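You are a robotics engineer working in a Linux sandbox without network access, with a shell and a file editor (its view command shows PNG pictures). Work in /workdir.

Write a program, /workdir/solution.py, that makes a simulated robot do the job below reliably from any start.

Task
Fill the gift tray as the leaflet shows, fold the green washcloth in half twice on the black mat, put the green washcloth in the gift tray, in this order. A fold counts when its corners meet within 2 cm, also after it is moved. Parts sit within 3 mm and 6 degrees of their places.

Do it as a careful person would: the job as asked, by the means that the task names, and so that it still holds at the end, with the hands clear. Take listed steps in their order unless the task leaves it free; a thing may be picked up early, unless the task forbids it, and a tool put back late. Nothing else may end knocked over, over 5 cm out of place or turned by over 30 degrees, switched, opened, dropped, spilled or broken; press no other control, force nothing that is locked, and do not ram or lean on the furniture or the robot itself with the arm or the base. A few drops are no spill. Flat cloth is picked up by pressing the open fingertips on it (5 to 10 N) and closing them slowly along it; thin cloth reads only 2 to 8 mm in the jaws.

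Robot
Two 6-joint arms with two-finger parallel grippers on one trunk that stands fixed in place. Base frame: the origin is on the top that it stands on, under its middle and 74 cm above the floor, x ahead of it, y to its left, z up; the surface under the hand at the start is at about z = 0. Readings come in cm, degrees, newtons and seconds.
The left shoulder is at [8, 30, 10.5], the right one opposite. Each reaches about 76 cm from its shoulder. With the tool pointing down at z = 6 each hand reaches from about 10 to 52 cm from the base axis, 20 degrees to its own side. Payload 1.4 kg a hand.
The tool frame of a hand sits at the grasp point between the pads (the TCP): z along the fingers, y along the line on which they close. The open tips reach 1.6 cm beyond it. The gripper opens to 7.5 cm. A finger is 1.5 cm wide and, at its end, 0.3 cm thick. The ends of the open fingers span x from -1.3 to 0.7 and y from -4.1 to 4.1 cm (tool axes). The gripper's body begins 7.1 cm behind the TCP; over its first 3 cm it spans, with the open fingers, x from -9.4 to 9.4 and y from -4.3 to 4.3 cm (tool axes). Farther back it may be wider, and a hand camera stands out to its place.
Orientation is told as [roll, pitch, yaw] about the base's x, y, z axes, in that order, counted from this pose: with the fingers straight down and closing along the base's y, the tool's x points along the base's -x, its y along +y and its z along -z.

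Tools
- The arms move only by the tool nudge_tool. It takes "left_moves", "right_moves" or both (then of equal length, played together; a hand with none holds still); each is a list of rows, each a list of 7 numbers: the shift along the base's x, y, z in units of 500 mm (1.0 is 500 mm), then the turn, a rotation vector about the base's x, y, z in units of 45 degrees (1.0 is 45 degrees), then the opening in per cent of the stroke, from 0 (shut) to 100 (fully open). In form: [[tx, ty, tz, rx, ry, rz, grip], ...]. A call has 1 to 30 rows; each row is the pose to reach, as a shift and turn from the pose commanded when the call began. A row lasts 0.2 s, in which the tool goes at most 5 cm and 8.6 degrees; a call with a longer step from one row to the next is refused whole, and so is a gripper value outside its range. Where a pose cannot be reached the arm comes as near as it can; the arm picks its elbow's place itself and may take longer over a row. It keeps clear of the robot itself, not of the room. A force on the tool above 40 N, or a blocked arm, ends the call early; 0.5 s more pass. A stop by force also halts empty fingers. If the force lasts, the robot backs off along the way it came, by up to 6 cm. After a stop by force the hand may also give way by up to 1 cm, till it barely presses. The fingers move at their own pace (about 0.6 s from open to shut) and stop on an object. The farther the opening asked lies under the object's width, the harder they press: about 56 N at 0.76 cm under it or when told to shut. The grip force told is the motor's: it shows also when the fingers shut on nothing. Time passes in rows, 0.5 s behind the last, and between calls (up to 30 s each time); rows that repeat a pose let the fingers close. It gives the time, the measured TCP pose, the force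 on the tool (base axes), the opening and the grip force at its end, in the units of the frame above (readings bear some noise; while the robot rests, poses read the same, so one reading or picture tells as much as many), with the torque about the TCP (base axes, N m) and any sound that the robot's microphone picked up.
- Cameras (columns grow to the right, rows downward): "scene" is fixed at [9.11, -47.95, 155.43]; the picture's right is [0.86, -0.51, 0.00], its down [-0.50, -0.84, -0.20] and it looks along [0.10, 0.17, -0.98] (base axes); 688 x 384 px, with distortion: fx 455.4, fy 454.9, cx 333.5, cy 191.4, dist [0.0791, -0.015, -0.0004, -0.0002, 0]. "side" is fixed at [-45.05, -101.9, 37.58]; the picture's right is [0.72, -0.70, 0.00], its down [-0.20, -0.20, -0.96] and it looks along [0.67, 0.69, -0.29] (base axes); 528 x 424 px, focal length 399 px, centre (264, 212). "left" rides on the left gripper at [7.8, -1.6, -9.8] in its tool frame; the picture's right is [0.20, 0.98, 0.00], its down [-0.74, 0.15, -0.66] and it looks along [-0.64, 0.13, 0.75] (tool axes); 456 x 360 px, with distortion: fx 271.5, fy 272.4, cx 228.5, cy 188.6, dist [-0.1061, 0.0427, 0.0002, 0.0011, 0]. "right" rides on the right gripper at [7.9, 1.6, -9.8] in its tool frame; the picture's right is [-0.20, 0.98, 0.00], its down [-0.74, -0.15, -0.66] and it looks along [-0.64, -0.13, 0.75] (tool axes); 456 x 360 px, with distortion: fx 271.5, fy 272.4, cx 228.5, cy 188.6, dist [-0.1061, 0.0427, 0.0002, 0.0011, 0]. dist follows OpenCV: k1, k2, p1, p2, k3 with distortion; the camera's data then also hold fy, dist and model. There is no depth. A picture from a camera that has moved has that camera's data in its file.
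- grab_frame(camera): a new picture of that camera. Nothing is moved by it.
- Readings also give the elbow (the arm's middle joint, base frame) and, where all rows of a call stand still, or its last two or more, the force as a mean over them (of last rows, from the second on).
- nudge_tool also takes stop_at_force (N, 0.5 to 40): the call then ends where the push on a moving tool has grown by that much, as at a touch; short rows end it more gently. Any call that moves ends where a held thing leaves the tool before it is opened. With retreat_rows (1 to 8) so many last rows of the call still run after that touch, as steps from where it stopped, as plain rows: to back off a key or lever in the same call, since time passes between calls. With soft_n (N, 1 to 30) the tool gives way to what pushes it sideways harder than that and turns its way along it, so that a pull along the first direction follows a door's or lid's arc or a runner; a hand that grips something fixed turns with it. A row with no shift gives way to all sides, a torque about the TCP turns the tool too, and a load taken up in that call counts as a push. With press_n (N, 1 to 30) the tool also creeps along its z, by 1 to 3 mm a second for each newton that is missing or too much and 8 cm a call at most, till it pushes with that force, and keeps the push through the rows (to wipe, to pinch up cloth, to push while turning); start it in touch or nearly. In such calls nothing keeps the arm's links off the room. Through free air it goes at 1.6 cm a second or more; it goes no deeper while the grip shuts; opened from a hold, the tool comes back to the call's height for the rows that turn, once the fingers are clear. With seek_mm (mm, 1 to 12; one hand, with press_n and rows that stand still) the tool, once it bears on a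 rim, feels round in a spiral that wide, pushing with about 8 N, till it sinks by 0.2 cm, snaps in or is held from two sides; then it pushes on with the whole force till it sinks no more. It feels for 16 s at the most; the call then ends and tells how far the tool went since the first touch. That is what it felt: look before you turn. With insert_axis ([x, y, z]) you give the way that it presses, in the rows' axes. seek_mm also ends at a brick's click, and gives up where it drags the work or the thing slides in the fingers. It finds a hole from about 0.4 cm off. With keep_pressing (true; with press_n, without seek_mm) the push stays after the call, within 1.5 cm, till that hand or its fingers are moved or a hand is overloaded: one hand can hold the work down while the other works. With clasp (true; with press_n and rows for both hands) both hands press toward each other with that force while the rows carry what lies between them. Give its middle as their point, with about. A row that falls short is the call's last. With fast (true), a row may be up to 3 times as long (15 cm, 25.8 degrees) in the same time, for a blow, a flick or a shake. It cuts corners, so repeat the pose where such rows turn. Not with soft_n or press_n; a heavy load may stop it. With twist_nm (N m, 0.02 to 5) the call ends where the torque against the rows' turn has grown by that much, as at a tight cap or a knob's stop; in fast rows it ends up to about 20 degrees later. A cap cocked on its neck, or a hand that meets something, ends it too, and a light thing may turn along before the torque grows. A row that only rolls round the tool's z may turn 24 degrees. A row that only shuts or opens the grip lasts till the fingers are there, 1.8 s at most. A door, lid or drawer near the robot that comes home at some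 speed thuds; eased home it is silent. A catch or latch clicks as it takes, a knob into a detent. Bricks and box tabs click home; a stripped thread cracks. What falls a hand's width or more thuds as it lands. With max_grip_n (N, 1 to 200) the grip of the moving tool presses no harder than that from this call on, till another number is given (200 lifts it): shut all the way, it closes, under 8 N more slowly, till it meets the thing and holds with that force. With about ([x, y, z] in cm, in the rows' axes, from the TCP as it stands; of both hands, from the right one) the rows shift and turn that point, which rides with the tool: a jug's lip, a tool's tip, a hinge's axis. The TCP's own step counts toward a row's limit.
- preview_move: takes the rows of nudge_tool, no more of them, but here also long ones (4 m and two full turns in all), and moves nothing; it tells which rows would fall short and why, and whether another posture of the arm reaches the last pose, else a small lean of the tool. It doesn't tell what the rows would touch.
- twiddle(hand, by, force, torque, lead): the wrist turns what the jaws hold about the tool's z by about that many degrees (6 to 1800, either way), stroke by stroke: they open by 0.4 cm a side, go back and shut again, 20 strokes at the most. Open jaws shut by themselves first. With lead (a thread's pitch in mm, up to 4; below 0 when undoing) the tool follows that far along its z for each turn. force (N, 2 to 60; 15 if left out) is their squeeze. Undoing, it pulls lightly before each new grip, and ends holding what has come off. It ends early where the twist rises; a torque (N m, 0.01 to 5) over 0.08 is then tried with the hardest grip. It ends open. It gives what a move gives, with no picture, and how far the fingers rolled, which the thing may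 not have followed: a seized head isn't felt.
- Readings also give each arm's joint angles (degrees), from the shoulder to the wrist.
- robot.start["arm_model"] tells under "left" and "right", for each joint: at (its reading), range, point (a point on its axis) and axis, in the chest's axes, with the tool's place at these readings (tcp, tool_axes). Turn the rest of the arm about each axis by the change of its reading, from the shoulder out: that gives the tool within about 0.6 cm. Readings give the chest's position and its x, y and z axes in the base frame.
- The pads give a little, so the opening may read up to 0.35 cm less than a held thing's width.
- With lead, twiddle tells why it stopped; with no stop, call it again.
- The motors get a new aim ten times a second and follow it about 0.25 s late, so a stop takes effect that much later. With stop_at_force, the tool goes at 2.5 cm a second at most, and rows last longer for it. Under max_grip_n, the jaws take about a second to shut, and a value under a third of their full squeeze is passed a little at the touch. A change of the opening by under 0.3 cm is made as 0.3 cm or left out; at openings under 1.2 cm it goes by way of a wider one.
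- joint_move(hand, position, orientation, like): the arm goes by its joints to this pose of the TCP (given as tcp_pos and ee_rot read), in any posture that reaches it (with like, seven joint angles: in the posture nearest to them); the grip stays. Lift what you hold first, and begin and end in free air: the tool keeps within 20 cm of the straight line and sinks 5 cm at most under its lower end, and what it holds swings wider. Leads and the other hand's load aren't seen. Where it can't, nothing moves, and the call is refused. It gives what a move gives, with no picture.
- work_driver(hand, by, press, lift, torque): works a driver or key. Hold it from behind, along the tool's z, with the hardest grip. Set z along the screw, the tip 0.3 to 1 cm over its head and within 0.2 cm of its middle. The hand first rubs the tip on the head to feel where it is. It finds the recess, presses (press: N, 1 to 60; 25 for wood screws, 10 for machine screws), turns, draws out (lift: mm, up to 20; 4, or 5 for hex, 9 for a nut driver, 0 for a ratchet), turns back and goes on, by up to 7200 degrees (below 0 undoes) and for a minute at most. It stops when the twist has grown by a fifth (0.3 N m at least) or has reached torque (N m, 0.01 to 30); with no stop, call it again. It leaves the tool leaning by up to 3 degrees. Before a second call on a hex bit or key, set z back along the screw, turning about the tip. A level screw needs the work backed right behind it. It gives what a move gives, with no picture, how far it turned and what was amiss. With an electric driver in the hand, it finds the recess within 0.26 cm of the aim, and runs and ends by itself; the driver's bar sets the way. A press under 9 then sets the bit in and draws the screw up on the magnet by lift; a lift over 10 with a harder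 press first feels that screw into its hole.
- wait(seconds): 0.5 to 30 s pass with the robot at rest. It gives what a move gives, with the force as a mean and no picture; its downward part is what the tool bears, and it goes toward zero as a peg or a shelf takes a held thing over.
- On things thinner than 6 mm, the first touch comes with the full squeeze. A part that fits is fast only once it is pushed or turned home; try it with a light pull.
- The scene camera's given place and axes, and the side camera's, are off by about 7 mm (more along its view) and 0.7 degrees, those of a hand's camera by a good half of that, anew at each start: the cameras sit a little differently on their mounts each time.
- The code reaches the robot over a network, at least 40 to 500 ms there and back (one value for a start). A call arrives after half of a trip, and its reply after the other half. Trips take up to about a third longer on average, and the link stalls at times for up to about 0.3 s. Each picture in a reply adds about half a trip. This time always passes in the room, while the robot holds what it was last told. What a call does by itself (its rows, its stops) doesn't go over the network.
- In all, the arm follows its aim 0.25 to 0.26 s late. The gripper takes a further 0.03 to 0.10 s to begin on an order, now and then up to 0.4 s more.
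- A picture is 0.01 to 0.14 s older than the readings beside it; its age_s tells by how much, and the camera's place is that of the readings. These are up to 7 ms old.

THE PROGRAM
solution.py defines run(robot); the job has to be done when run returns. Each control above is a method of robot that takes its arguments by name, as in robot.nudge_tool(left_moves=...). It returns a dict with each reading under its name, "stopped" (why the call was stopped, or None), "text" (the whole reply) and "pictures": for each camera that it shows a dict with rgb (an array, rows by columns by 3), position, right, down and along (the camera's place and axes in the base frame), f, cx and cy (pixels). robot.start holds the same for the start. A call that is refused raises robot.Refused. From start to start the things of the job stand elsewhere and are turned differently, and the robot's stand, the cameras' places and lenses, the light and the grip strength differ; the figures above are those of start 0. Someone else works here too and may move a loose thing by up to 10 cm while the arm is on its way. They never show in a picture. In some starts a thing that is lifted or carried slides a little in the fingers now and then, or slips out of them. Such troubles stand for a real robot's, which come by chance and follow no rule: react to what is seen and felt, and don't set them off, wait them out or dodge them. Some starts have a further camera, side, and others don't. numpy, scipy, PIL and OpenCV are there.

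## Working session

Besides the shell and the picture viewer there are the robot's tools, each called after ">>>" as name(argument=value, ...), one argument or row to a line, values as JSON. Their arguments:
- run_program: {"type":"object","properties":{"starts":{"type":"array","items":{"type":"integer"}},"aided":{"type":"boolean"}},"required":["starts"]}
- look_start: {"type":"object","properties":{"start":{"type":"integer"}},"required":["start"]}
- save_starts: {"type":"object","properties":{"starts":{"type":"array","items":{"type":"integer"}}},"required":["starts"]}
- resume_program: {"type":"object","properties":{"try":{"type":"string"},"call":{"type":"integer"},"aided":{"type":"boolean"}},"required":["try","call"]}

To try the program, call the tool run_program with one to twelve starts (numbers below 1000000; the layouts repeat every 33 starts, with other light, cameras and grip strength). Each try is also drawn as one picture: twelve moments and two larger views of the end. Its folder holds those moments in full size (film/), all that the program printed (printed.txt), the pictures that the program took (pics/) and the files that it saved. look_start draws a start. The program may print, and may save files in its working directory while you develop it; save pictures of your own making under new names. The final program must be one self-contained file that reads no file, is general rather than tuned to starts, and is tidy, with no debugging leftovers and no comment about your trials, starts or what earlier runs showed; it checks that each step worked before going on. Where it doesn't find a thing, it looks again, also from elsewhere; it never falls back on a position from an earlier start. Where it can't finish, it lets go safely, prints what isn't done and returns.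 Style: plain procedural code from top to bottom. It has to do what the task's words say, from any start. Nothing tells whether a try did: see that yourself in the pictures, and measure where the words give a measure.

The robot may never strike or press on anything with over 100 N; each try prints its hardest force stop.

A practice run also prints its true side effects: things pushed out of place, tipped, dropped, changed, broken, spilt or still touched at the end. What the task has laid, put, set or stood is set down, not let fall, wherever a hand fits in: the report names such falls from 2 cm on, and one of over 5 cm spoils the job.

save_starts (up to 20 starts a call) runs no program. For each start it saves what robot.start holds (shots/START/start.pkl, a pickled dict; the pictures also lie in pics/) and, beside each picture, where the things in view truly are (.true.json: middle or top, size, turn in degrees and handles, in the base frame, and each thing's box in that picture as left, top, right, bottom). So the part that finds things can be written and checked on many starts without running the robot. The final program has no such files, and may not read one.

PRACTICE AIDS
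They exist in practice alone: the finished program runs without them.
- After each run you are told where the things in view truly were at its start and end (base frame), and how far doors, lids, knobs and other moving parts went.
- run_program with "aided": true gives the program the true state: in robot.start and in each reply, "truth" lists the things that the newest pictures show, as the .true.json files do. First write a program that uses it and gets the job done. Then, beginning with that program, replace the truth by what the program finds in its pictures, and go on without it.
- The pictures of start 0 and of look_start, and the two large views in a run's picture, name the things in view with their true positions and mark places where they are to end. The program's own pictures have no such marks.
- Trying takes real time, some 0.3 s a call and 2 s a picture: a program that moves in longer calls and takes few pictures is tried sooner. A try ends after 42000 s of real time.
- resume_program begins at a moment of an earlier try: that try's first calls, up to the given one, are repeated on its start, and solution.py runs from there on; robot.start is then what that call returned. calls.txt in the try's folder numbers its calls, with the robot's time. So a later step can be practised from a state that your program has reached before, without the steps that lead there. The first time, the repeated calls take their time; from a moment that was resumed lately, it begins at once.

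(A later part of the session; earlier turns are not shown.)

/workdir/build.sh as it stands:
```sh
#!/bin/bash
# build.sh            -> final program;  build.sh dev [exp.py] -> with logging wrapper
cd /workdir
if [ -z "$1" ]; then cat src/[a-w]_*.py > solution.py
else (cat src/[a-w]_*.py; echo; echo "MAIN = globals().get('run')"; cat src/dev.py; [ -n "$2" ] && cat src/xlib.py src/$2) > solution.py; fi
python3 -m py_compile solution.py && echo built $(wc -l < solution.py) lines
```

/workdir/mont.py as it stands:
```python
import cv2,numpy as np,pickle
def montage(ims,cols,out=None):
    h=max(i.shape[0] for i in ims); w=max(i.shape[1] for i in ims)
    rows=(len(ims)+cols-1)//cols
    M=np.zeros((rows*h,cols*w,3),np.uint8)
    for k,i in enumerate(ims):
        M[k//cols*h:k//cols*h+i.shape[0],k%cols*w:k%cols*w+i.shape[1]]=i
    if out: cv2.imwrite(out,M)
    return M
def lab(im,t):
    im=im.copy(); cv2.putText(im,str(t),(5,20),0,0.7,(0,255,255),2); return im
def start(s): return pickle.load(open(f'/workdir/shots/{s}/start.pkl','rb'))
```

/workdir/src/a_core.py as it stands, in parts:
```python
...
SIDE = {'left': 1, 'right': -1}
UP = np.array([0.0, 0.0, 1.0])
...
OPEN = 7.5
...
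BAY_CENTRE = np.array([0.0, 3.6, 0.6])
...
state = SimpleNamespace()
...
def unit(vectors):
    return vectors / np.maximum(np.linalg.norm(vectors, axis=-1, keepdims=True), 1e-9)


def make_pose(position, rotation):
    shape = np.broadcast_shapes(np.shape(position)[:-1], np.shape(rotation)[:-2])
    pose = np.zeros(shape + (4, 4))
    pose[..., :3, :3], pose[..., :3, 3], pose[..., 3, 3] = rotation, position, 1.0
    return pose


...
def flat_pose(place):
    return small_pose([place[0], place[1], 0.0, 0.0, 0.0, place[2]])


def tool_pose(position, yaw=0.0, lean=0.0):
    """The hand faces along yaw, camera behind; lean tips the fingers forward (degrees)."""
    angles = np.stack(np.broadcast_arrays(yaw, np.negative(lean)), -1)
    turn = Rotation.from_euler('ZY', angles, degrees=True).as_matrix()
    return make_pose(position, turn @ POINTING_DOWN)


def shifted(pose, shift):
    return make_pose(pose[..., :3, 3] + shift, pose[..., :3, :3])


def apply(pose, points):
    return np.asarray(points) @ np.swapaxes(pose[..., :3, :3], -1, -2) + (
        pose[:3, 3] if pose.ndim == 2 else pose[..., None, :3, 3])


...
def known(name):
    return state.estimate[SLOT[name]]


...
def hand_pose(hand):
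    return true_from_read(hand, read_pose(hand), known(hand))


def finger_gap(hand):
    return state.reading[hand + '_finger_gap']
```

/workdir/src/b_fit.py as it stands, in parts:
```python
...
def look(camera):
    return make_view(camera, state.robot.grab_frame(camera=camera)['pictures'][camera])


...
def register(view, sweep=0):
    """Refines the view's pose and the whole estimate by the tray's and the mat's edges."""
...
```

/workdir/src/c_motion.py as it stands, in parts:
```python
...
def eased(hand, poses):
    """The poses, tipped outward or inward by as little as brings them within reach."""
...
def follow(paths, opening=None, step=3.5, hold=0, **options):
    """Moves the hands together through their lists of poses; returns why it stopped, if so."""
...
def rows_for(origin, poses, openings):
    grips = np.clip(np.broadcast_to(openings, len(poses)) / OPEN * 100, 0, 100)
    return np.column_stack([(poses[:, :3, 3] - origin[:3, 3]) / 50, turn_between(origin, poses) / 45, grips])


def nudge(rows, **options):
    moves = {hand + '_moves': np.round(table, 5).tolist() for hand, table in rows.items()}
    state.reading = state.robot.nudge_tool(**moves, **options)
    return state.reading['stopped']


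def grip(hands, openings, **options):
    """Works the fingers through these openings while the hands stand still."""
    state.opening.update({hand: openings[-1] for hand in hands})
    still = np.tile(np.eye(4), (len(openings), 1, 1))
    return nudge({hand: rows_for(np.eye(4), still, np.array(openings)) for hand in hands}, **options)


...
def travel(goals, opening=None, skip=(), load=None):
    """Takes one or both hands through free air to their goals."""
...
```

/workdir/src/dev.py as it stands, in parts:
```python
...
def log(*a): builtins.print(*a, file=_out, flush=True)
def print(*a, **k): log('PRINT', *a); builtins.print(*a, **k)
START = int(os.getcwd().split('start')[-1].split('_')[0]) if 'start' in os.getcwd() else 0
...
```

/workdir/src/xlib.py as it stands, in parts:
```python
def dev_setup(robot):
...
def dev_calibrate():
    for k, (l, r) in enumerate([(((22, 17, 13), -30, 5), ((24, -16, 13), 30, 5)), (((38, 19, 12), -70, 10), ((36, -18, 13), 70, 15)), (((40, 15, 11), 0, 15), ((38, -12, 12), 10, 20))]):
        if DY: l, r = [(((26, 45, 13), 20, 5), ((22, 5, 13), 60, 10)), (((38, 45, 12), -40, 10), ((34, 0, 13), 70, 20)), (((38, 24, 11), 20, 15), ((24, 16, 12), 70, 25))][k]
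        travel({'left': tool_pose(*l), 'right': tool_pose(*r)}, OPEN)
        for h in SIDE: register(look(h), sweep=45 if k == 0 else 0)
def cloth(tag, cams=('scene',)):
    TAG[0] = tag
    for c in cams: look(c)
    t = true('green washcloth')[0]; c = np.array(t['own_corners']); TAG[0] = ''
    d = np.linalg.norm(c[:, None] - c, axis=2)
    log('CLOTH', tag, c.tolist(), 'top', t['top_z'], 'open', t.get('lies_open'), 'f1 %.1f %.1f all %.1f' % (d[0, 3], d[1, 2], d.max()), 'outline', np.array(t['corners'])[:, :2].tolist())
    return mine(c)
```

```bash
cd /workdir && cat src/c_motion.py src/dev.py src/xlib.py src/x3.py
```

```text
# ---------------------------------------------------------------- keeping clear

def hand_balls(hand, opening):
    """The hand as balls (x, y, z, radius) in the tool's frame."""
    balls = []
    for z, back, thick in ((1.6, -0.6, 0.3), (0.4, -1.5, 0.5), (-0.8, -2.4, 0.7), (-2, -3.3, 1.0),
                           (-3.4, -5.2, 1.5), (-4.8, -9.4, 2.1), (-7, -9.4, 2.2)):
        for x in np.linspace(back, 0.8, int(2.5 - back / 1.5)):
            balls += [[x, side * (opening / 2 + y), z, 0] for side in (1, -1) for y in (0, thick)]
    balls += [[x, y, -7.6, 1.3] for x in (-8, -4.4, -1) for y in (-4, 0, 4)]
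    balls += [[-4.4, 0, z, 3.3] for z in (-10, -13, -16.5)]
    camera = state.mount[hand][:3, 3]
    balls += [[*point, 0.7] for point in np.linspace([-1, 0, -11], camera, 4, endpoint=False)]
    return np.array(balls + [[*camera, 1.9]])


def to_post(points, centre, radius, height):
    out = np.linalg.norm(points[..., :2] - centre[:2], axis=-1) - radius
    above = points[..., 2] - height
    return np.hypot(np.maximum(out, 0), np.maximum(above, 0)) + np.minimum(np.maximum(out, above), 0)


def to_box(points, pose, size):
    beyond = abs((points - pose[:3, 3]) @ pose[:3, :3]) - np.asarray(size) / 2
    return np.linalg.norm(np.maximum(beyond, 0), axis=-1) + np.minimum(beyond.max(-1), 0)


def to_rod(points, first, last, radius):
    along = (last - first)[..., None, :]
    offset = points - first[..., None, :]
    share = np.clip((offset * along).sum(-1) / (along ** 2).sum(-1), 0, 1)
    return np.linalg.norm(offset - share[..., None] * along, axis=-1) - radius


def clearance(hand, poses, opening, skip=(), load=None):
    """The least distance from the arm, and from what it holds, to the things around."""
    joints = joints_of(hand, poses)
    shoulder, elbow, wrist, centre = arm_points(hand, joints)
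    balls = hand_balls(hand, opening)
    if load is not None:
        balls = np.vstack([balls, load])
    forward = tilted(arm_plane(joints[..., 0])[0], joints[..., 1:4].sum(-1) + ELBOW_OFFSET - np.pi / 2)
    arm = np.stack([centre + 6.5 * forward, wrist, (2 * wrist + elbow) / 3, (wrist + 2 * elbow) / 3], -2)
    own = apply(poses, balls[:, :3])
    points, radii = np.concatenate([own, arm], -2), np.r_[balls[:, 3], [4.2] * 4]
    away = [to_post(points, np.zeros(2), MAST_RADIUS, 150)]
    away += [to_post(points, part.foot, part.radius, part.foot[2] + part.height + part.wick)
             for part in state.parts if part.foot is not None and not any(part is other for other in skip)]
    away += [to_box(points, *box) for name, box in obstacles().items() if name not in skip]
    itself = np.minimum(to_rod(own, shoulder, elbow, 4.0), to_post(own, state.base[hand], 5.0, 13))
    return np.minimum((np.min(away, 0) - radii).min(-1), (itself - balls[:, 3]).min(-1))


def obstacles():
    boxes = {'tray': (shifted(flat_pose(known('tray')), UP * TRAY_SIZE[2] / 2), TRAY_SIZE)}
    for hand, base in state.base.items():
        boxes[hand + ' foot'] = make_pose(base * [1, 1, 0], np.eye(3)), FOOT_SIZE
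    if state.leaflet is not None:
        boxes['leaflet'] = state.leaflet, LEAFLET_SIZE
    return boxes


# ---------------------------------------------------------------- moving

def between(first, last, count):
    """Evenly spaced poses after the first, up to the last."""
    shares = np.arange(1, count + 1)[:, None] / count
    turns = Rotation.from_rotvec(shares * turn_between(first, last), degrees=True).as_matrix()
    return make_pose(first[:3, 3] + shares * (last[:3, 3] - first[:3, 3]), turns @ first[:3, :3])


def eased(hand, poses):
    """The poses, tipped outward or inward by as little as brings them within reach."""
    poses = np.array(poses)
    leans = np.radians(sorted(np.arange(-30, 70), key=abs))
    for k in np.flatnonzero(~reachable(hand, poses)):
        sideways = arm_plane(joints_of(hand, poses[k])[0])[1]
        turns = Rotation.from_rotvec(-leans[:, None] * sideways).as_matrix()
        options = make_pose(poses[k, :3, 3], turns @ poses[k, :3, :3])
        poses[k] = options[reachable(hand, options).argmax()]
    return poses


def follow(paths, opening=None, step=3.5, hold=0, **options):
    """Moves the hands together through their lists of poses; returns why it stopped, if so."""
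    reads = {hand: np.concatenate([[read_pose(hand)], pose_from(hand, read_joints(hand, np.array(path)))])
             for hand, path in paths.items()}
    sizes = np.max([np.maximum(np.linalg.norm(np.diff(read[:, :3, 3], axis=0), axis=1) / step,
                               np.linalg.norm(turn_between(read[:-1], read[1:]), axis=1) / 7.5)
                    for read in reads.values()], 0)
    counts = np.maximum(np.ceil(sizes), 1).astype(int)
    dense = {hand: np.concatenate([read[:1]] + [between(*leg) for leg in zip(read, read[1:], counts)]
                                  + [read[-1:]] * hold) for hand, read in reads.items()}
    if opening is not None:
        state.opening.update({hand: opening for hand in paths})
    for first in range(0, counts.sum() + hold, 30):
        rows = {hand: rows_for(poses[first], poses[first + 1:first + 31], state.opening[hand])
                for hand, poses in dense.items()}
        if nudge(rows, **options):
            break
    return state.reading['stopped']


def rows_for(origin, poses, openings):
    grips = np.clip(np.broadcast_to(openings, len(poses)) / OPEN * 100, 0, 100)
    return np.column_stack([(poses[:, :3, 3] - origin[:3, 3]) / 50, turn_between(origin, poses) / 45, grips])


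def nudge(rows, **options):
    moves = {hand + '_moves': np.round(table, 5).tolist() for hand, table in rows.items()}
    state.reading = state.robot.nudge_tool(**moves, **options)
    return state.reading['stopped']


def grip(hands, openings, **options):
    """Works the fingers through these openings while the hands stand still."""
    state.opening.update({hand: openings[-1] for hand in hands})
    still = np.tile(np.eye(4), (len(openings), 1, 1))
    return nudge({hand: rows_for(np.eye(4), still, np.array(openings)) for hand in hands}, **options)


def nudge_by(hand, shift, **options):
    return follow({hand: [shifted(hand_pose(hand), shift)]}, **options)


def swing_path(hand, first, last, height):
    """Up to this height, round the arm's base, and down to the last pose."""
    raised = eased(hand, [shifted(pose, UP * max(height - pose[2, 3], 0)) for pose in (first, last)])
    joints = joints_of(hand, raised)
    offsets = raised[:, :3, 3] - state.base[hand]
    polar = np.column_stack([np.hypot(offsets[:, 0], offsets[:, 1]),
                             np.arctan2(offsets[:, 1], offsets[:, 0]), raised[:, 2, 3]])
    radius, angle, level = np.linspace(*polar, 61).T
    places = (state.base[hand] + radius[:, None] * arm_plane(angle)[0]) * [1, 1, 0] + level[:, None] * UP
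    across = make_pose(places, pose_from(hand, np.linspace(*joints, 61))[:, :3, :3])
    legs = [np.concatenate([[first], between(first, raised[0], 15)]), across,
            np.concatenate([raised[1:], between(raised[1], last, 15)])]
    return [eased(hand, leg) for leg in legs]


def thinned(leg):
    """As few of a fine path's poses as make rows of a brisk length."""
    lengths = np.maximum(np.linalg.norm(np.diff(leg[:, :3, 3], axis=0), axis=1) / 3.0,
                         np.linalg.norm(turn_between(leg[:-1], leg[1:]), axis=1) / 6.3)
    gone = np.r_[0, np.cumsum(lengths)]
    marks = np.linspace(0, gone[-1], int(np.ceil(gone[-1] - 0.02)) + 1)[1:]
    return list(leg[abs(gone - marks[:, None]).argmin(1)])


def plan_travel(hand, goal, skip=(), load=None):
    """A way to the goal at the lowest height that keeps clear of everything."""
    here, opening = hand_pose(hand), state.opening[hand]
    ends = clearance(hand, np.array([here, goal]), opening, skip, load)
    best_room, best = -np.inf, None
    for height in np.arange(min(here[2, 3], goal[2, 3]), 26, 1.5):
        up, across, down = legs = swing_path(hand, here, goal, height)
        room = min(clearance(hand, up, opening, skip, load).min() - min(ends[0] - 0.3, 1.0),
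                   clearance(hand, across, opening, skip, load).min() - min(ends.min() + 1.0, 1.8),
                   clearance(hand, down, opening, skip, load).min() - min(ends[1] - 0.3, 1.0))
        if room > best_room + 0.05:
            best_room, best = room, legs
        if room >= 0:
            break
    up, across, down = (thinned(leg) for leg in best)
    return up + up[-1:] + across + (across[-1:] if down else []) + down + [goal]


def travel(goals, opening=None, skip=(), load=None):
    """Takes one or both hands through free air to their goals."""
    if opening is not None:
        state.opening.update({hand: opening for hand in goals})
    paths = {hand: plan_travel(hand, goal, skip, load) for hand, goal in goals.items()}
    length = max(len(path) for path in paths.values())
    return follow({hand: path + path[-1:] * (length - len(path)) for hand, path in paths.items()})


def heading(hand, point):
    """Yaw in degrees of the way from the arm's base to the point."""
    offset = np.asarray(point)[..., :2] - state.base[hand][:2]
    return np.degrees(np.arctan2(offset[..., 1], offset[..., 0]))


# ======================= development wrapper (not part of the final program)
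import os, pickle, builtins, traceback, time as _time
np.set_printoptions(precision=2, suppress=True, linewidth=220)
_out = open('out.txt', 'w')
def log(*a): builtins.print(*a, file=_out, flush=True)
def print(*a, **k): log('PRINT', *a); builtins.print(*a, **k)
START = int(os.getcwd().split('start')[-1].split('_')[0]) if 'start' in os.getcwd() else 0
LOG = []; TRUTH = {}; TAG = ['']
def true(name): return TRUTH.get(name, [])
def snapshot(): return {k: pickle.loads(pickle.dumps(v)) for k, v in vars(state).items() if k not in ('robot', 'greys', 'reading', 'views')}
class Spy:
    def __init__(s, robot):
        s.robot = robot; s.start = robot.start; s.n = 0; s.last = s.lean(robot.start); s.see(robot.start)
        LOG.append(dict(kind='start', start={k: v for k, v in robot.start.items()}))
    def lean(s, r): return {k: v for k, v in r.items() if k not in ('pictures', 'truth', 'text', 'arm_model')}
    def see(s, r):
        if r.get('truth'):
            for n in {t['name'] for t in r['truth']}: TRUTH[n] = [t for t in r['truth'] if t['name'] == n]
    def __getattr__(s, name):
        if name == 'Refused': return s.robot.Refused
        def call(**k):
            t = _time.time(); r = getattr(s.robot, name)(**k); s.n += 1; s.see(r)
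            if name == 'grab_frame':
                import inspect
                who = '<'.join(f.function for f in inspect.stack(0)[1:5] if f.function not in ('look', 'call'))
                LOG.append(dict(kind='pic', n=s.n, cam=k['camera'], tag=TAG[0], who=who, pic=r['pictures'][k['camera']], truth=r.get('truth'), r=s.last, state=snapshot()))
                log(f"#{s.n} pic {k['camera']} {who}")
            elif name != 'preview_move':
                s.last = s.lean(r); hs = [h for h in SIDE if h + '_moves' in k] or list(SIDE)
                extra = r["text"].split("chest axes")[-1].split("]]", 1)[-1].replace("\n", " ").strip()[:260]
                n = len(k.get(hs[0] + '_moves', []))
                LOG.append(dict(kind='move', n=s.n, args=k, r=s.last, extra=extra))
                log(f"#{s.n} t={r['time_s']} {n}r {_time.time()-t:.0f}s", {a: b for a, b in k.items() if 'moves' not in a} or '', *[f"| {h[0]} {r[h+'_tcp_pos']} {r[h+'_ee_rot']} F{r[h+'_force']} g{r[h+'_finger_gap']}" for h in hs], r['stopped'] or '', extra)
            return r
        return call
def run(robot):
    try: MAIN(Spy(robot))
    except Exception: log(traceback.format_exc()); builtins.print('EXC', traceback.format_exc()[-300:])
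    finally: pickle.dump(LOG, open('log.pkl', 'wb'))
def dev_setup(robot):
    start_up(robot)
    for h in SIDE: register_fingers(make_view(h, robot.start['pictures'][h]))
    global DY
    DY = dy = 30 if START % 33 in (13, 19, 24) else 0
    state.estimate[SLOT['tray']] = [28.8, -32 + dy, 0]; state.estimate[SLOT['mat']] = [29.8, 1.5 + dy, 0]
    u = unit(np.array([17, 0, 26.5])); state.leaflet = make_pose(np.array([55.7, -25 + dy, 13.3]), np.column_stack([np.cross([0, 1, 0], u), [0, 1, 0], u]))
    for t in true('votive glass') + sum([true(c + ' votive candle') for c in ('blue', 'purple', 'cream', 'pink')], []):
        state.parts.append(SimpleNamespace(foot=np.r_[t['centre'][:2], 0], radius=t['size'][0] / 2, height=t['size'][2], wick=0))
    return dy
def mine(P): return apply(flat_pose(known('mat')) @ np.linalg.inv(flat_pose([29.8, 1.5 + DY, 0])), P)
def dev_calibrate():
    for k, (l, r) in enumerate([(((22, 17, 13), -30, 5), ((24, -16, 13), 30, 5)), (((38, 19, 12), -70, 10), ((36, -18, 13), 70, 15)), (((40, 15, 11), 0, 15), ((38, -12, 12), 10, 20))]):
        if DY: l, r = [(((26, 45, 13), 20, 5), ((22, 5, 13), 60, 10)), (((38, 45, 12), -40, 10), ((34, 0, 13), 70, 20)), (((38, 24, 11), 20, 15), ((24, 16, 12), 70, 25))][k]
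        travel({'left': tool_pose(*l), 'right': tool_pose(*r)}, OPEN)
        for h in SIDE: register(look(h), sweep=45 if k == 0 else 0)
def cloth(tag, cams=('scene',)):
    TAG[0] = tag
    for c in cams: look(c)
    t = true('green washcloth')[0]; c = np.array(t['own_corners']); TAG[0] = ''
    d = np.linalg.norm(c[:, None] - c, axis=2)
    log('CLOTH', tag, c.tolist(), 'top', t['top_z'], 'open', t.get('lies_open'), 'f1 %.1f %.1f all %.1f' % (d[0, 3], d[1, 2], d.max()), 'outline', np.array(t['corners'])[:, :2].tolist())
    return mine(c)
def tip_pose(p, yaw, lean):
    T = tool_pose(np.array(p, float), yaw, lean); return shifted(T, -1.4 * T[:3, 2])
def tips(h): return apply(hand_pose(h), [0, 0, 1.4])
def pinch(spec, tag, force=7, m=1.2):
    """spec: hand -> (edge point, inward, depth, yaw, lean)"""
    H = list(spec); d = spec[H[0]][2]; g = d + m
    at = lambda h, z: tip_pose(spec[h][0] + spec[h][1] * (d - m) / 2 + UP * z, *spec[h][3:])
    travel({h: at(h, 2.2) for h in H}, g)
    for h in H: register(look(h))
    follow({h: [at(h, 0.2)] for h in H})
    grip(H, [g] * 4, press_n=force)
    log('touch', *[tips(h) - spec[h][0] for h in H])
    for _ in range(3):
        g0 = max(finger_gap(h) for h in H); gs = np.r_[np.linspace(g0, 1.3, max(int((g0 - 1.3) / 0.4), 0) + 1)[1:], 0]
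        rows = {h: rows_for(np.eye(4), make_pose(np.minimum(g0 - gs, max(g0 - .8, 0.01))[:, None] / 2 * spec[h][1] * FOLLOW, np.eye(3)), gs) for h in H}
        state.opening.update({h: 0 for h in H})
        if not nudge(rows, press_n=force): break
    log('pinched', tag, *[(tips(h) - spec[h][0], finger_gap(h)) for h in H])
    cloth(tag + ' pinch', H[:1])
def go(paths, **k):
    for _ in range(3):
        if not follow(paths, **k): return
        cut = min(int(np.argmin([np.linalg.norm(p[:3, 3] - hand_pose(h)[:3, 3]) for p in paths[h]])) for h in paths)
        paths = {h: paths[h][min(cut + 1, len(paths[h]) - 1):] for h in paths}
def let_go(H, g=3):
    rows = {h: rows_for(np.eye(4), make_pose(np.array([.1, .2, .3, 1, 2.5, 5, 7])[:, None] * UP, np.eye(3)), np.array([1.4, 2.2, g, g, g, g, g])) for h in H}
    state.opening.update({h: g for h in H})
    if nudge(rows): follow({h: eased(h, [shifted(hand_pose(h), UP * 6)]) for h in H})
def arc(h, p, q, yl0, yl1, height, ts, shape, tilt):
    out = []
    for t in ts:
        s = t if shape == 'tri' else (0.5 - 0.5 * np.cos(np.pi * t))
        z = height * (min(1, 2.5 * t, 2.5 * (1 - t)) if shape == 'tri' else np.sin(np.pi * t))
        T = tool_pose(np.zeros(3), *(np.array(yl0) * (1 - t) + np.array(yl1) * t))
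        R = Rotation.from_rotvec(unit(np.cross(UP, q - p)) * tilt * min(1, 1.5 * t), degrees=True).as_matrix() @ T[:3, :3]
        out.append(make_pose(p + (q - p) * s + UP * z - 1.4 * R[:, 2], R))
    return list(eased(h, out))
def MAIN(robot):
    global FOLLOW
    dev_setup(robot); dev_calibrate(); v = VARIANTS.index(START); X = np.array([1., 0, 0]); Y = np.array([0, 1., 0])
    FOLLOW = 1.0
    d, height, shape, tilt = [(3, 8, 'tri', 0), (3, 11, 'tri', 0), (3, 11, 'arc', 0), (2.5, 9, 'tri', 30), (3, 6, 'tri', 0), (3, 11, 'arc', 30), (2.3, 9, 'tri', 0), (3, 13, 'arc', 0)][v]
    c = cloth('start'); ts = np.linspace(0, 1, 17)[1:]; K = dict(left=(3, 0), right=(2, 1))
    spec = {h: (c[a] - SIDE[h] * Y * 1.2, -X, d, -90 * SIDE[h], 18) for h, (a, b) in K.items()}
    pinch(spec, 'f1'); P = {h: tips(h) for h in K}
    land = lambda h, c: c[K[h][1]] * [1, 1, 0] - SIDE[h] * Y * 1.2 + X * (d - .3) + UP * 1.3
    go({h: arc(h, P[h], land(h, c), spec[h][3:], spec[h][3:], height, ts[:12], shape, tilt) for h in K}); c = cloth('f1 mid', ['left', 'right', 'side'])
    go({h: arc(h, P[h], land(h, c), spec[h][3:], spec[h][3:], height, ts[12:], shape, tilt) for h in K}); cloth('f1 land', ['left']); log('tips', *[tips(h) - c[K[h][1]] for h in K])
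    let_go(list(K))
    travel({'left': tool_pose([22, 12, 13], -50, 12), 'right': tool_pose([22, -20, 13], 50, 12)}, OPEN); c = cloth('F1', ['left', 'right', 'scene'])
    travel({'right': tool_pose([30, -36, 13], 0, 5)}); h = 'left'
    off, d, height, tilt = [(7, 4, 9, 0), (4, 4, 9, 0), (2, 4, 9, 0), (7, 3.3, 11, 0), (4, 3.3, 11, 25), (7, 4.7, 9, 0), (2, 3.3, 11, 0), (5.5, 4, 11, 25)][v]
    end = lambda c, a, b: (c[a] + c[b]) / 2 * [1, 1, 0] + X * off
    spec = {h: (end(c, 0, 3) + UP * .9, -Y, d, 0, 3)}
    pinch(spec, 'f2'); p = tips(h); land = lambda c: end(c, 1, 2) + Y * (d - .3) + UP * 2
    go({h: arc(h, p, land(c), (0, 3), (0, 5), height, ts[:12], 'tri', tilt)}); c = cloth('f2 mid', ['left', 'side'])
    go({h: arc(h, p, land(c), (0, 3), (0, 5), height, ts[12:], 'tri', tilt)}); cloth('f2 land', ['left']); log('tips', tips(h) - end(c, 1, 2))
    let_go([h])
    travel({'left': tool_pose([30, 36, 13], 0, 5)}); travel({'right': tool_pose([24, -9, 13], 45, 5)}, OPEN); c = cloth('F2', ['right', 'scene']); h = 'right'
    kind, d = [('c', 5), ('c', 4), ('c', 5.8), (4, 4.5), ('c', 5), (7, 4.5), ('c', 4.5), (2.5, 4.5)][v]
    corner = np.r_[c[:, :2].min(0) * .5 + c[:, :2].mean(0) * .5, 1.2]; bay = apply(flat_pose(known('tray')), BAY_CENTRE)
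    if kind == 'c': E, u, yaw, L, goal = corner, unit(X + Y), -45, 19.5 - d, bay + [-7, -7, 0]
    else: E, u, yaw, L, goal = corner + X * kind, Y, 0, 13.7 - d, bay + [-7 + kind, -7, 0]
    pinch({h: (E, u, d, yaw, 3)}, 'tr', m=1.5); p = tips(h); q = goal + u * (d - .5) + UP * 1.2
    A = np.radians(np.arange(15, 91, 15)); bow = lambda a: np.array([np.cos(a), np.sin(a)]) * (0.5 + 0.5 / (np.cos(a) + np.sin(a)))
    up = [p + u * L * (1 - bow(a)[0]) + UP * L * bow(a)[1] for a in A]; top = 5.5
    down = [q + u * (L * (1 - bow(a)[0]) + 1.5) + UP * L * bow(a)[1] for a in A[::-1]]
    path = up + [up[-1] + UP * top] + list(np.linspace(up[-1], down[0], 9)[1:] + UP * top)
    go({h: list(eased(h, [tip_pose(x, yaw, 3) for x in path]))}, step=2.5); cloth('tr mid', ['right', 'side', 'scene'])
    go({h: list(eased(h, [tip_pose(x, yaw, 3) for x in [down[0] + UP * 2.5] + down + [q]]))}, step=2.5); cloth('tr land', ['right'])
    let_go([h], 4)
    travel({'right': tool_pose([28, -29, 14], 10, 5)}, OPEN); cloth('END', ['right', 'scene'])
VARIANTS = [0, 1, 2, 4, 5, 6, 7, 8]
```

View /workdir/start0/pics/000_scene.png

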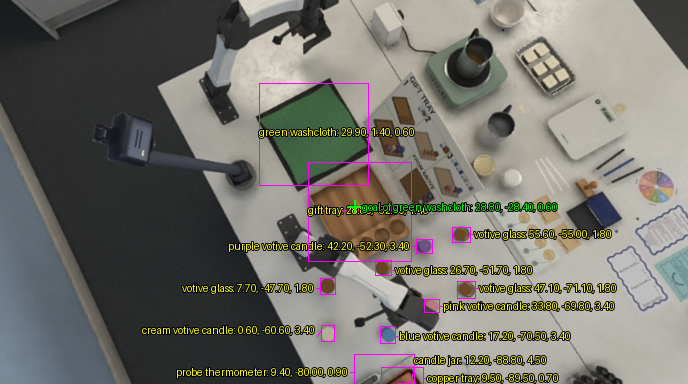

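```bash
cd /workdir && cat cv.py cs.py off.py; ls runs; ls runs/008_start0; python3 - <<'E'
import json
d=json.load(open('shots/0/pics/'+sorted(__import__('os').listdir('shots/0/pics'))[0])) if 0 else None
E
ls shots/0 shots/0/pics
```

```text
# cv.py cams(comma) tagfilter(regex) cols dirs... -> v/a.png
import sys,re
from mont import *; from geo import *
def crop(c,P,half,size=380):
    q=proj(c,P); d=(np.array(P)-c['position'])@c['along']; h=half*c['f']/d
    M=np.array([[size/2/h,0,size/2-q[0]*size/2/h],[0,size/2/h,size/2-q[1]*size/2/h]])
    return cv2.warpAffine(np.ascontiguousarray(c['rgb'][...,::-1]),M,(size,size),flags=cv2.INTER_CUBIC)
if __name__=='__main__':
  ims=[]; n=int(sys.argv[3]); W=min(456,1900//n)
  for d in sys.argv[4:]:
    for e in pickle.load(open(f'{d}/log.pkl','rb')):
        if e['kind']=='pic' and e['cam'] in sys.argv[1].split(',') and re.search(sys.argv[2],e['tag']+' '+e['who']+' #%d '%e['n']):
            c=e['pic']; s=d.split('start')[1]; y0=31 if int(s.split('_')[0])%33 in(13,19,24) else 1
            im=crop(c,[30,y0-(14 if re.search('tr|END',e['tag']) else 0),3],22,W)[W//10:W-W//9] if e['cam'] in('scene','side') else cv2.resize(c['rgb'][::-1,::-1,::-1],(W,W*360//456),interpolation=cv2.INTER_AREA)
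            ims.append(lab(im,s+' '+(e['tag'] or '#%d'%e['n'])))
  montage(ims,n,'v/a.png')
import sys,re,numpy as np
for d in sys.argv[1:]:
    print(d.split('/')[-1],end=' ')
    for l in open(d+'/out.txt'):
        m=re.match(r'CLOTH (start|F1|F2|END|\w+ mid) (\[\[.*?\]\]) top (\S+) open (\S+)',l)
        if m:
            c=np.array(eval(m[2])); D=np.linalg.norm(c[:,None]-c,axis=2); f=lambda v:'(%.1f %.1f)'%tuple(v[:2])
            if m[1]=='start': c0=c
            elif m[1]=='F1': print('F1',f(c[3]-c[0]),f(c[2]-c[1]),'drag',f((c-c0)[:2].mean(0)),'top',m[3]); c0=c
            elif m[1] in('F2','END'): print('  ',m[1],'L2',f(c[2]-c[1]),'L3',f(c[3]-c[1]),'L4',f(c[0]-c[1]),'max %.1f'%D.max(),'L1 at',f(c[1]),'top',m[3],'open',m[4])
        elif l.startswith(('pinched','Error')) or 'Error' in l: print('  ',re.sub(r'array|[\(\)\[\]]|pinched','',re.sub(' +',' ',l.strip())),end=' | ')
# offline helpers: loads the sources into one namespace
import glob,pickle,sys,time
from mont import montage,lab,start
for f in sorted(glob.glob('/workdir/src/[a-z]_*.py')): exec(compile(open(f).read(),f,'exec'))
np.set_printoptions(precision=2,suppress=True,linewidth=200)
def fake(st): start_up(SimpleNamespace(start=st))
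def draw(view,outl=(),scale=1,hid=True):
    im=np.clip(view.rgb[...,::-1],0,255).astype(np.uint8).copy()
    if hid:
        c,_=cv2.findContours(view.hidden,cv2.RETR_LIST,cv2.CHAIN_APPROX_NONE); cv2.drawContours(im,c,-1,(255,0,255),1)
    im=cv2.resize(im,None,fx=scale,fy=scale,interpolation=cv2.INTER_CUBIC)
    for P in outl:
        for a in (pixels_of(view,P)+.5)*scale-.5:
            if abs(a).max()<5000: cv2.circle(im,(int(a[0]*16),int(a[1]*16)),14,(0,255,255),-1,cv2.LINE_AA,4)
    return im
def fixtures(view):
    T,M=flat_pose(known('tray')),flat_pose(known('mat'))
    return [placed(T,tray_outline(apply(np.linalg.inv(T),view.pose[:3,3])))[:,0],placed(M,box_edge(MAT_SIZE,apply(np.linalg.inv(M),view.pose[:3,3]),BRIGHTER))[:,0]]
003_start0
004_start0
004_start1
004_start2
005_start0
005_start1
005_start2
005_start4
005_start5
005_start6
006_start0
006_start1
006_start13
006_start2
006_start3
006_start4
007_start0
007_start1
007_start2
007_start4
007_start5
007_start6
007_start7
007_start8
008_start0
008_start1
008_start2
008_start4
008_start5
008_start6
008_start7
008_start8
calls.txt
film
film.png
log.pkl
out.txt
pics
printed.txt
solution.py
shots/0:
pics
start.pkl

shots/0/pics:
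000_left.json
000_left.png
000_left.true.json
000_right.json
000_right.png
000_right.true.json
000_scene.json
000_scene.png
000_scene.true.json
000_side.json
000_side.png
000_side.true.json
```

```bash
cd /workdir && python3 cs.py runs/008_start* ; python3 cv.py right,side 'F2|tr|END' 6 runs/008_start0 runs/008_start4 runs/008_start6; cat shots/0/pics/000_scene.true.json | python3 -c "
import json,sys
for t in json.load(sys.stdin) if True else []:
    if 'cloth' in str(t.get('name')) or 'tray' in str(t.get('name')) or 'mat' in str(t.get('name')): print(t)
" 2>&1 | head -c 3000
```

```text
008_start0     f1 -2.49, -0.24, 0.22, 0.48 -2.6 , 0.23, 0.2 , 0.47 | F1 (1.2 -0.4) (1.0 0.0) drag (0.2 -0.0) top 2.0
    f2 -0.11, -3.53, 0.06, 0.86 |    F2 L2 (0.9 0.1) L3 (1.5 -0.1) L4 (0.6 1.2) max 2.6 L1 at (15.9 -12.6) top 4.1 open 0.26
    tr 3.46, 3.52, 0.22, 0.72 |    END L2 (0.6 -19.8) L3 (0.6 -20.3) L4 (-0.7 -19.1) max 20.3 L1 at (23.4 -13.5) top 4.4 open 0.35
008_start1     f1 -2.47, -0.33, 0.11, 0.35 -1.8 , 0.56, 0.41, 0.23 | F1 (1.2 -0.7) (1.9 -0.1) drag (0.3 0.0) top 2.3
    f2 -0.09, -3.51, 0.03, 0.78 |    F2 L2 (1.7 -0.1) L3 (2.1 -0.1) L4 (0.9 1.4) max 3.0 L1 at (16.0 -12.5) top 4.4 open 0.28
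    tr 2.75, 2.91, 0.3 , 0.39 |    END L2 (18.4 1.2) L3 (2.9 -18.7) L4 (1.4 -17.8) max 25.5 L1 at (21.5 -16.3) top 5.8 open 0.41
008_start2     f1 -2.5 , -0.27, 0.1 , 0.42 -2.52, 0.33, 0.25, 0.45 | F1 (0.1 -0.1) (-1.5 0.3) drag (0.5 -0.0) top 2.1
    f2 -0.06, -3.5 , 0.04, 1.01 |    F2 L2 (-1.4 0.2) L3 (0.1 0.0) L4 (0.0 2.6) max 4.0 L1 at (16.0 -12.6) top 5.4 open 0.3
    tr 3.76, 3.98, 0.41, 0.81 |    END L2 (0.7 -16.9) L3 (1.6 -17.4) L4 (1.2 -15.1) max 17.5 L1 at (23.2 -15.5) top 4.7 open 0.34
008_start4     f1 -1.11, -0.45, 0.1 , 0.36 -1.43, 0.52, 0.18, 0.34 | F1 (2.7 -0.2) (2.6 0.5) drag (0.1 -0.0) top 2.4
    f2 -2.96, -3.17, 0.2 , 0.0 |    F2 L2 (2.6 0.5) L3 (2.4 27.9) L4 (-0.6 28.2) max 28.2 L1 at (15.7 -12.6) top 2.4 open 0.54
    tr -0.16, 2.88, -0.26, 0.79 |    END L2 (3.1 -9.7) L3 (-0.8 8.6) L4 (-3.0 9.6) max 20.2 L1 at (20.9 -20.4) top 4.8 open 0.37
008_start5     f1 -2.48, -0.22, 0.15, 0.34 -2.33, 0.37, 0.29, 0.43 | F1 (1.5 -0.6) (1.5 0.0) drag (0.5 -0.0) top 1.9
    f2  0.1 , -2.9 , 0.03, 0.86 |    F2 L2 (1.0 0.1) L3 (2.3 -1.1) L4 (0.9 0.2) max 2.9 L1 at (16.3 -12.6) top 4.5 open 0.28
    tr 3.34, 3.68, 0.14, 0.67 |    END L2 (-0.3 -19.7) L3 (0.4 -21.3) L4 (-1.5 -19.5) max 21.3 L1 at (23.9 -13.2) top 4.5 open 0.35
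008_start6     f1 -2.53, -0.41, 0.32, 0.41 -2.04, 0.17, 0.99, 0.21 | F1 (1.1 -0.6) (1.1 0.5) drag (0.2 0.0) top 2.0
    f2 -0.21, -4.31, 0.26, 0.75 |    F2 L2 (0.9 0.5) L3 (1.5 -0.6) L4 (1.2 0.4) max 2.7 L1 at (15.7 -12.5) top 4.2 open 0.26
    tr 0.01, 3.91, 0.39, 0.82 |    END L2 (7.4 -8.7) L3 (5.5 -10.6) L4 (4.1 -9.0) max 11.9 L1 at (18.2 -23.0) top 5.9 open 0.31
008_start7     f1 -0.79, -0.5 , 0.3 , 0.14 -1.11, 0.44, 0.36, 0.38 | F1 (1.7 -0.4) (1.7 0.2) drag (0.6 0.0) top 2.0
    f2  0.04, -2.85, 0.05, 0.84 |    F2 L2 (1.4 0.4) L3 (2.9 0.3) L4 (1.4 2.8) max 4.1 L1 at (16.2 -12.5) top 5.3 open 0.3
    tr 3.07, 3.24, 0.22, 0.45 |    END L2 (-0.5 -20.2) L3 (0.0 -20.6) L4 (-2.4 -18.1) max 20.7 L1 at (24.6 -13.3) top 5.4 open 0.3
008_start8     f1 -2.39, -0.27, 0.22, 0.47 -2.48, 0.4 , 0.2 , 0.37 | F1 (-1.2 -0.5) (-2.3 0.2) drag (0.4 -0.0) top 2.0
    f2 -0.02, -3.59, 0.04, 1.02 |    F2 L2 (-2.3 0.2) L3 (2.5 -0.8) L4 (2.8 1.1) max 5.4 L1 at (16.1 -12.6) top 3.2 open 0.32
    tr 0.04, 4.12, 0.14, 0.87 |    END L2 (4.3 -17.0) L3 (8.2 -17.3) L4 (8.4 -15.7) max 19.2 L1 at (16.3 -16.9) top 5.0 open 0.38
Traceback (most recent call last):
  File "<string>", line 4, in <module>
    if 'cloth' in str(t.get('name')) or 'tray' in str(t.get('name')) or 'mat' in str(t.get('name')): print(t)
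                      ^^^^^
AttributeError: 'str' object has no attribute 'get'
```

View /workdir/v/a.png

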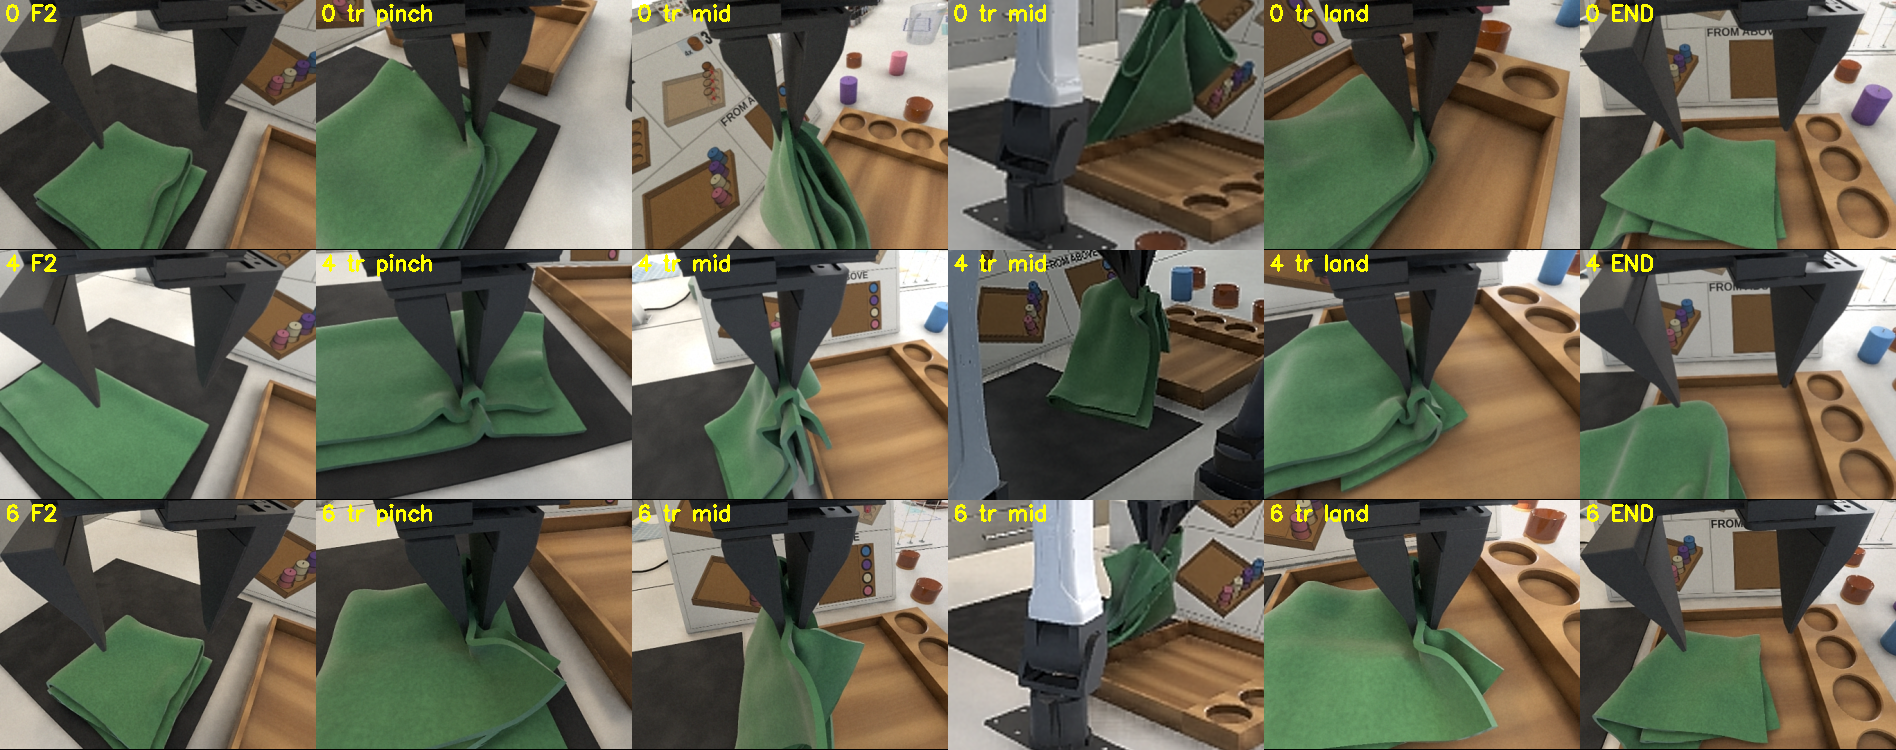

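```bash
cd /workdir && cat > src/x4.py <<'E'
def tip_pose(p, yaw, lean, u=None, tilt=0):
    R = tool_pose(np.zeros(3), yaw, lean)[:3, :3]
    if u is not None: R = Rotation.from_rotvec(np.cross(u, UP) * tilt, degrees=True).as_matrix() @ R
    return make_pose(np.array(p, float) - 1.4 * R[:, 2], R)
def tips(h): return apply(hand_pose(h), [0, 0, 1.4])
def pinch(spec, tag, force=7, m=1.2, dz=0, tmax=0):
    """spec: hand -> (edge point, inward, depth, yaw, lean)"""
    H = list(spec); d = spec[H[0]][2]; g = min(d + m, 7.5)
    def at(h, gap, z=0):
        E, u, d, yaw, lean = spec[h]; t = min(np.degrees(np.arcsin(min(dz / max(gap, .01), 1))), tmax); r = np.radians(t); gap = max(gap, .8)
        return tip_pose(E * [1, 1, 0] + u * (d - gap / 2 * np.cos(r)) + UP * (z + gap / 2 * np.sin(r)), yaw, lean, u, t)
    travel({h: at(h, g, 3) for h in H}, g)
    for h in H: register(look(h))
    follow({h: [at(h, g, 0.7)] for h in H})
    grip(H, [g] * 4, press_n=force)
    log('touch', *[tips(h) - spec[h][0] * [1, 1, 0] for h in H])
    for _ in range(4):
        g0 = max(finger_gap(h) for h in H); gs = np.r_[np.linspace(g0, 1.6, max(int((g0 - 1.6) / 0.35), 0) + 1)[1:], 0]
        rows = {h: rows_for(at(h, g0), np.array([at(h, x if x else min(g0, 1.6)) for x in gs]), gs) for h in H}
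        state.opening.update({h: 0 for h in H})
        if not nudge(rows, press_n=force): break
    log('pinched', tag, *[(tips(h) - spec[h][0] * [1, 1, 0], finger_gap(h)) for h in H])
    if tag != 'f1': cloth(tag + ' pinch', H[:1])
def go(paths, **k):
    for _ in range(3):
        if not follow(paths, **k): return
        cut = min(int(np.argmin([np.linalg.norm(p[:3, 3] - hand_pose(h)[:3, 3]) for p in paths[h]])) for h in paths)
        paths = {h: paths[h][min(cut + 1, len(paths[h]) - 1):] for h in paths}
def let_go(H, g=3):
    rows = {h: rows_for(np.eye(4), make_pose(np.array([.1, .2, .3, 1, 2.5, 5, 7])[:, None] * UP, np.eye(3)), np.array([1.4, 2.2, g, g, g, g, g])) for h in H}
    state.opening.update({h: g for h in H})
    if nudge(rows): follow({h: eased(h, [shifted(hand_pose(h), UP * 6)]) for h in H})
def arc(h, p, q, yl, height, ts):
    return list(eased(h, [tip_pose(p + (q - p) * t + UP * height * min(1, 2.5 * t, 2.5 * (1 - t)), *yl) for t in ts]))
def MAIN(robot):
    dev_setup(robot); dev_calibrate(); v = VARIANTS.index(START); X = np.array([1., 0, 0]); Y = np.array([0, 1., 0])
    d = 3; c = cloth('start'); ts = np.linspace(0, 1, 17)[1:]; K = dict(left=(3, 0), right=(2, 1))
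    spec = {h: (c[a] - SIDE[h] * Y * 1.2, -X, d, -90 * SIDE[h], 18) for h, (a, b) in K.items()}
    pinch(spec, 'f1', dz=0.3 * (v % 2), tmax=8 * (v % 2)); P = {h: tips(h) for h in K}
    land = lambda h, c: c[K[h][1]] * [1, 1, 0] - SIDE[h] * Y * 1.1 - Y * .4 + X * (d - 1.5) + UP * 1.3
    go({h: arc(h, P[h], land(h, c), spec[h][3:], 8, ts[:12]) for h in K}); c = cloth('f1 mid', ['left', 'right'])
    go({h: arc(h, P[h], land(h, c), spec[h][3:], 8, ts[12:]) for h in K}); log('tips', *[tips(h) - c[K[h][1]] for h in K])
    let_go(list(K))
    travel({'left': tool_pose([22, 12, 13], -50, 12), 'right': tool_pose([22, -20, 13], 50, 12)}, OPEN); c = cloth('F1', ['left', 'right', 'scene'])
    travel({'right': tool_pose([30, -36, 13], 0, 5)}); h = 'left'
    off, d = [(6.5, 4), (5, 4), (5.5, 4.5)][v % 3]
    end = lambda c, a, b: (c[a] + c[b]) / 2 * [1, 1, 0] + X * off
    pinch({h: (end(c, 0, 3), -Y, d, 0, 3)}, 'f2', m=1.5, dz=0.6 * (v % 2), tmax=12 * (v % 2)); p = tips(h); land = lambda c: end(c, 1, 2) + Y * (d - 1.0) - X * .3 + UP * 2
    go({h: arc(h, p, land(c), (0, 4), 9, ts[:12])}); c = cloth('f2 mid', ['left'])
    go({h: arc(h, p, land(c), (0, 4), 9, ts[12:])}); log('tips', tips(h) - end(c, 1, 2))
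    let_go([h])
    travel({'left': tool_pose([30, 36, 13], 0, 5)}); travel({'right': tool_pose([24, -9, 13], 45, 5)}, OPEN); c = cloth('F2', ['right', 'scene']); h = 'right'
    kind, d, dz, tmax, force = [('c', 5, .9, 20, 7), ('c', 5, 1.2, 25, 7), ('c', 5, 1.5, 30, 7), ('c', 4.2, 1.2, 35, 7), ('c', 5.8, 1.2, 25, 7), ('c', 5, 1.2, 15, 12), ('crease', 5, 1.0, 20, 7), ('closed', 5.5, 1.0, 20, 7),
        (4, 4.5, 1.2, 25, 7), ('c', 5, 1.8, 40, 7), ('crease', 6, 0, 0, 7), ('c', 5, .9, 25, 15)][v]
    corner = np.r_[c[:, :2].min(0) * .7 + c[:, :2].mean(0) * .3, 1.2]; bay = apply(flat_pose(known('tray')), BAY_CENTRE); lean = 5
    if kind == 'c': E, u, yaw, L, goal = corner, unit(X + Y), -45, 19.5 - d, bay + [-7.5, -8, 0]
    elif kind == 'crease': E, u, yaw, L, goal = corner + X * 6 + Y * 13.8, -Y, 0, 13.7 - d, bay + [-1, 7.5, 0]
    elif kind == 'closed': E, u, yaw, L, goal = corner + X * 13.6 + Y * 13.6, -unit(X + Y), -45, 19.5 - d, bay + [7.5, 7.5, 0]
    else: E, u, yaw, L, goal = corner + X * kind, Y, 0, 13.7 - d, bay + [-7 + kind, -8, 0]
    if kind == 'closed': yaw = 135
    pinch({h: (E, u, d, yaw, lean)}, 'tr', force, 1.5, dz, tmax); p = tips(h); q = goal + u * (d - 1) + UP * 1.2
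    A = np.radians(np.arange(15, 91, 15)); bow = lambda a: np.array([np.cos(a), np.sin(a)]) * (0.5 + 0.5 / (np.cos(a) + np.sin(a)))
    up = [p + u * L * (1 - bow(a)[0]) + UP * L * bow(a)[1] for a in A]; top = 5.5
    down = [q + u * (L * (1 - bow(a)[0]) * .85) + UP * L * bow(a)[1] for a in A[::-1]]
    path = up + [up[-1] + UP * top] + list(np.linspace(up[-1], down[0], 9)[1:] + UP * top); yaws = [yaw] * len(path)
    if kind == 'closed': yaws = np.linspace(135, 115, len(path)); yaw = 115
    go({h: list(eased(h, [tip_pose(x, y, lean) for x, y in zip(path, yaws)]))}, step=2.5); cloth('tr mid', ['right', 'side'])
    go({h: list(eased(h, [tip_pose(x, yaw, lean) for x in [down[0] + UP * 2.5] + down + [q]]))}, step=2.5); cloth('tr land', ['right'])
    let_go([h], 4)
    travel({'right': tool_pose([28, -29, 14], 10, 5)}, OPEN); cloth('END', ['right', 'scene'])
VARIANTS = [0, 1, 2, 4, 5, 6, 7, 8, 9, 10, 11, 12]
E
./build.sh dev x4.py
```

```text
built 819 lines
```

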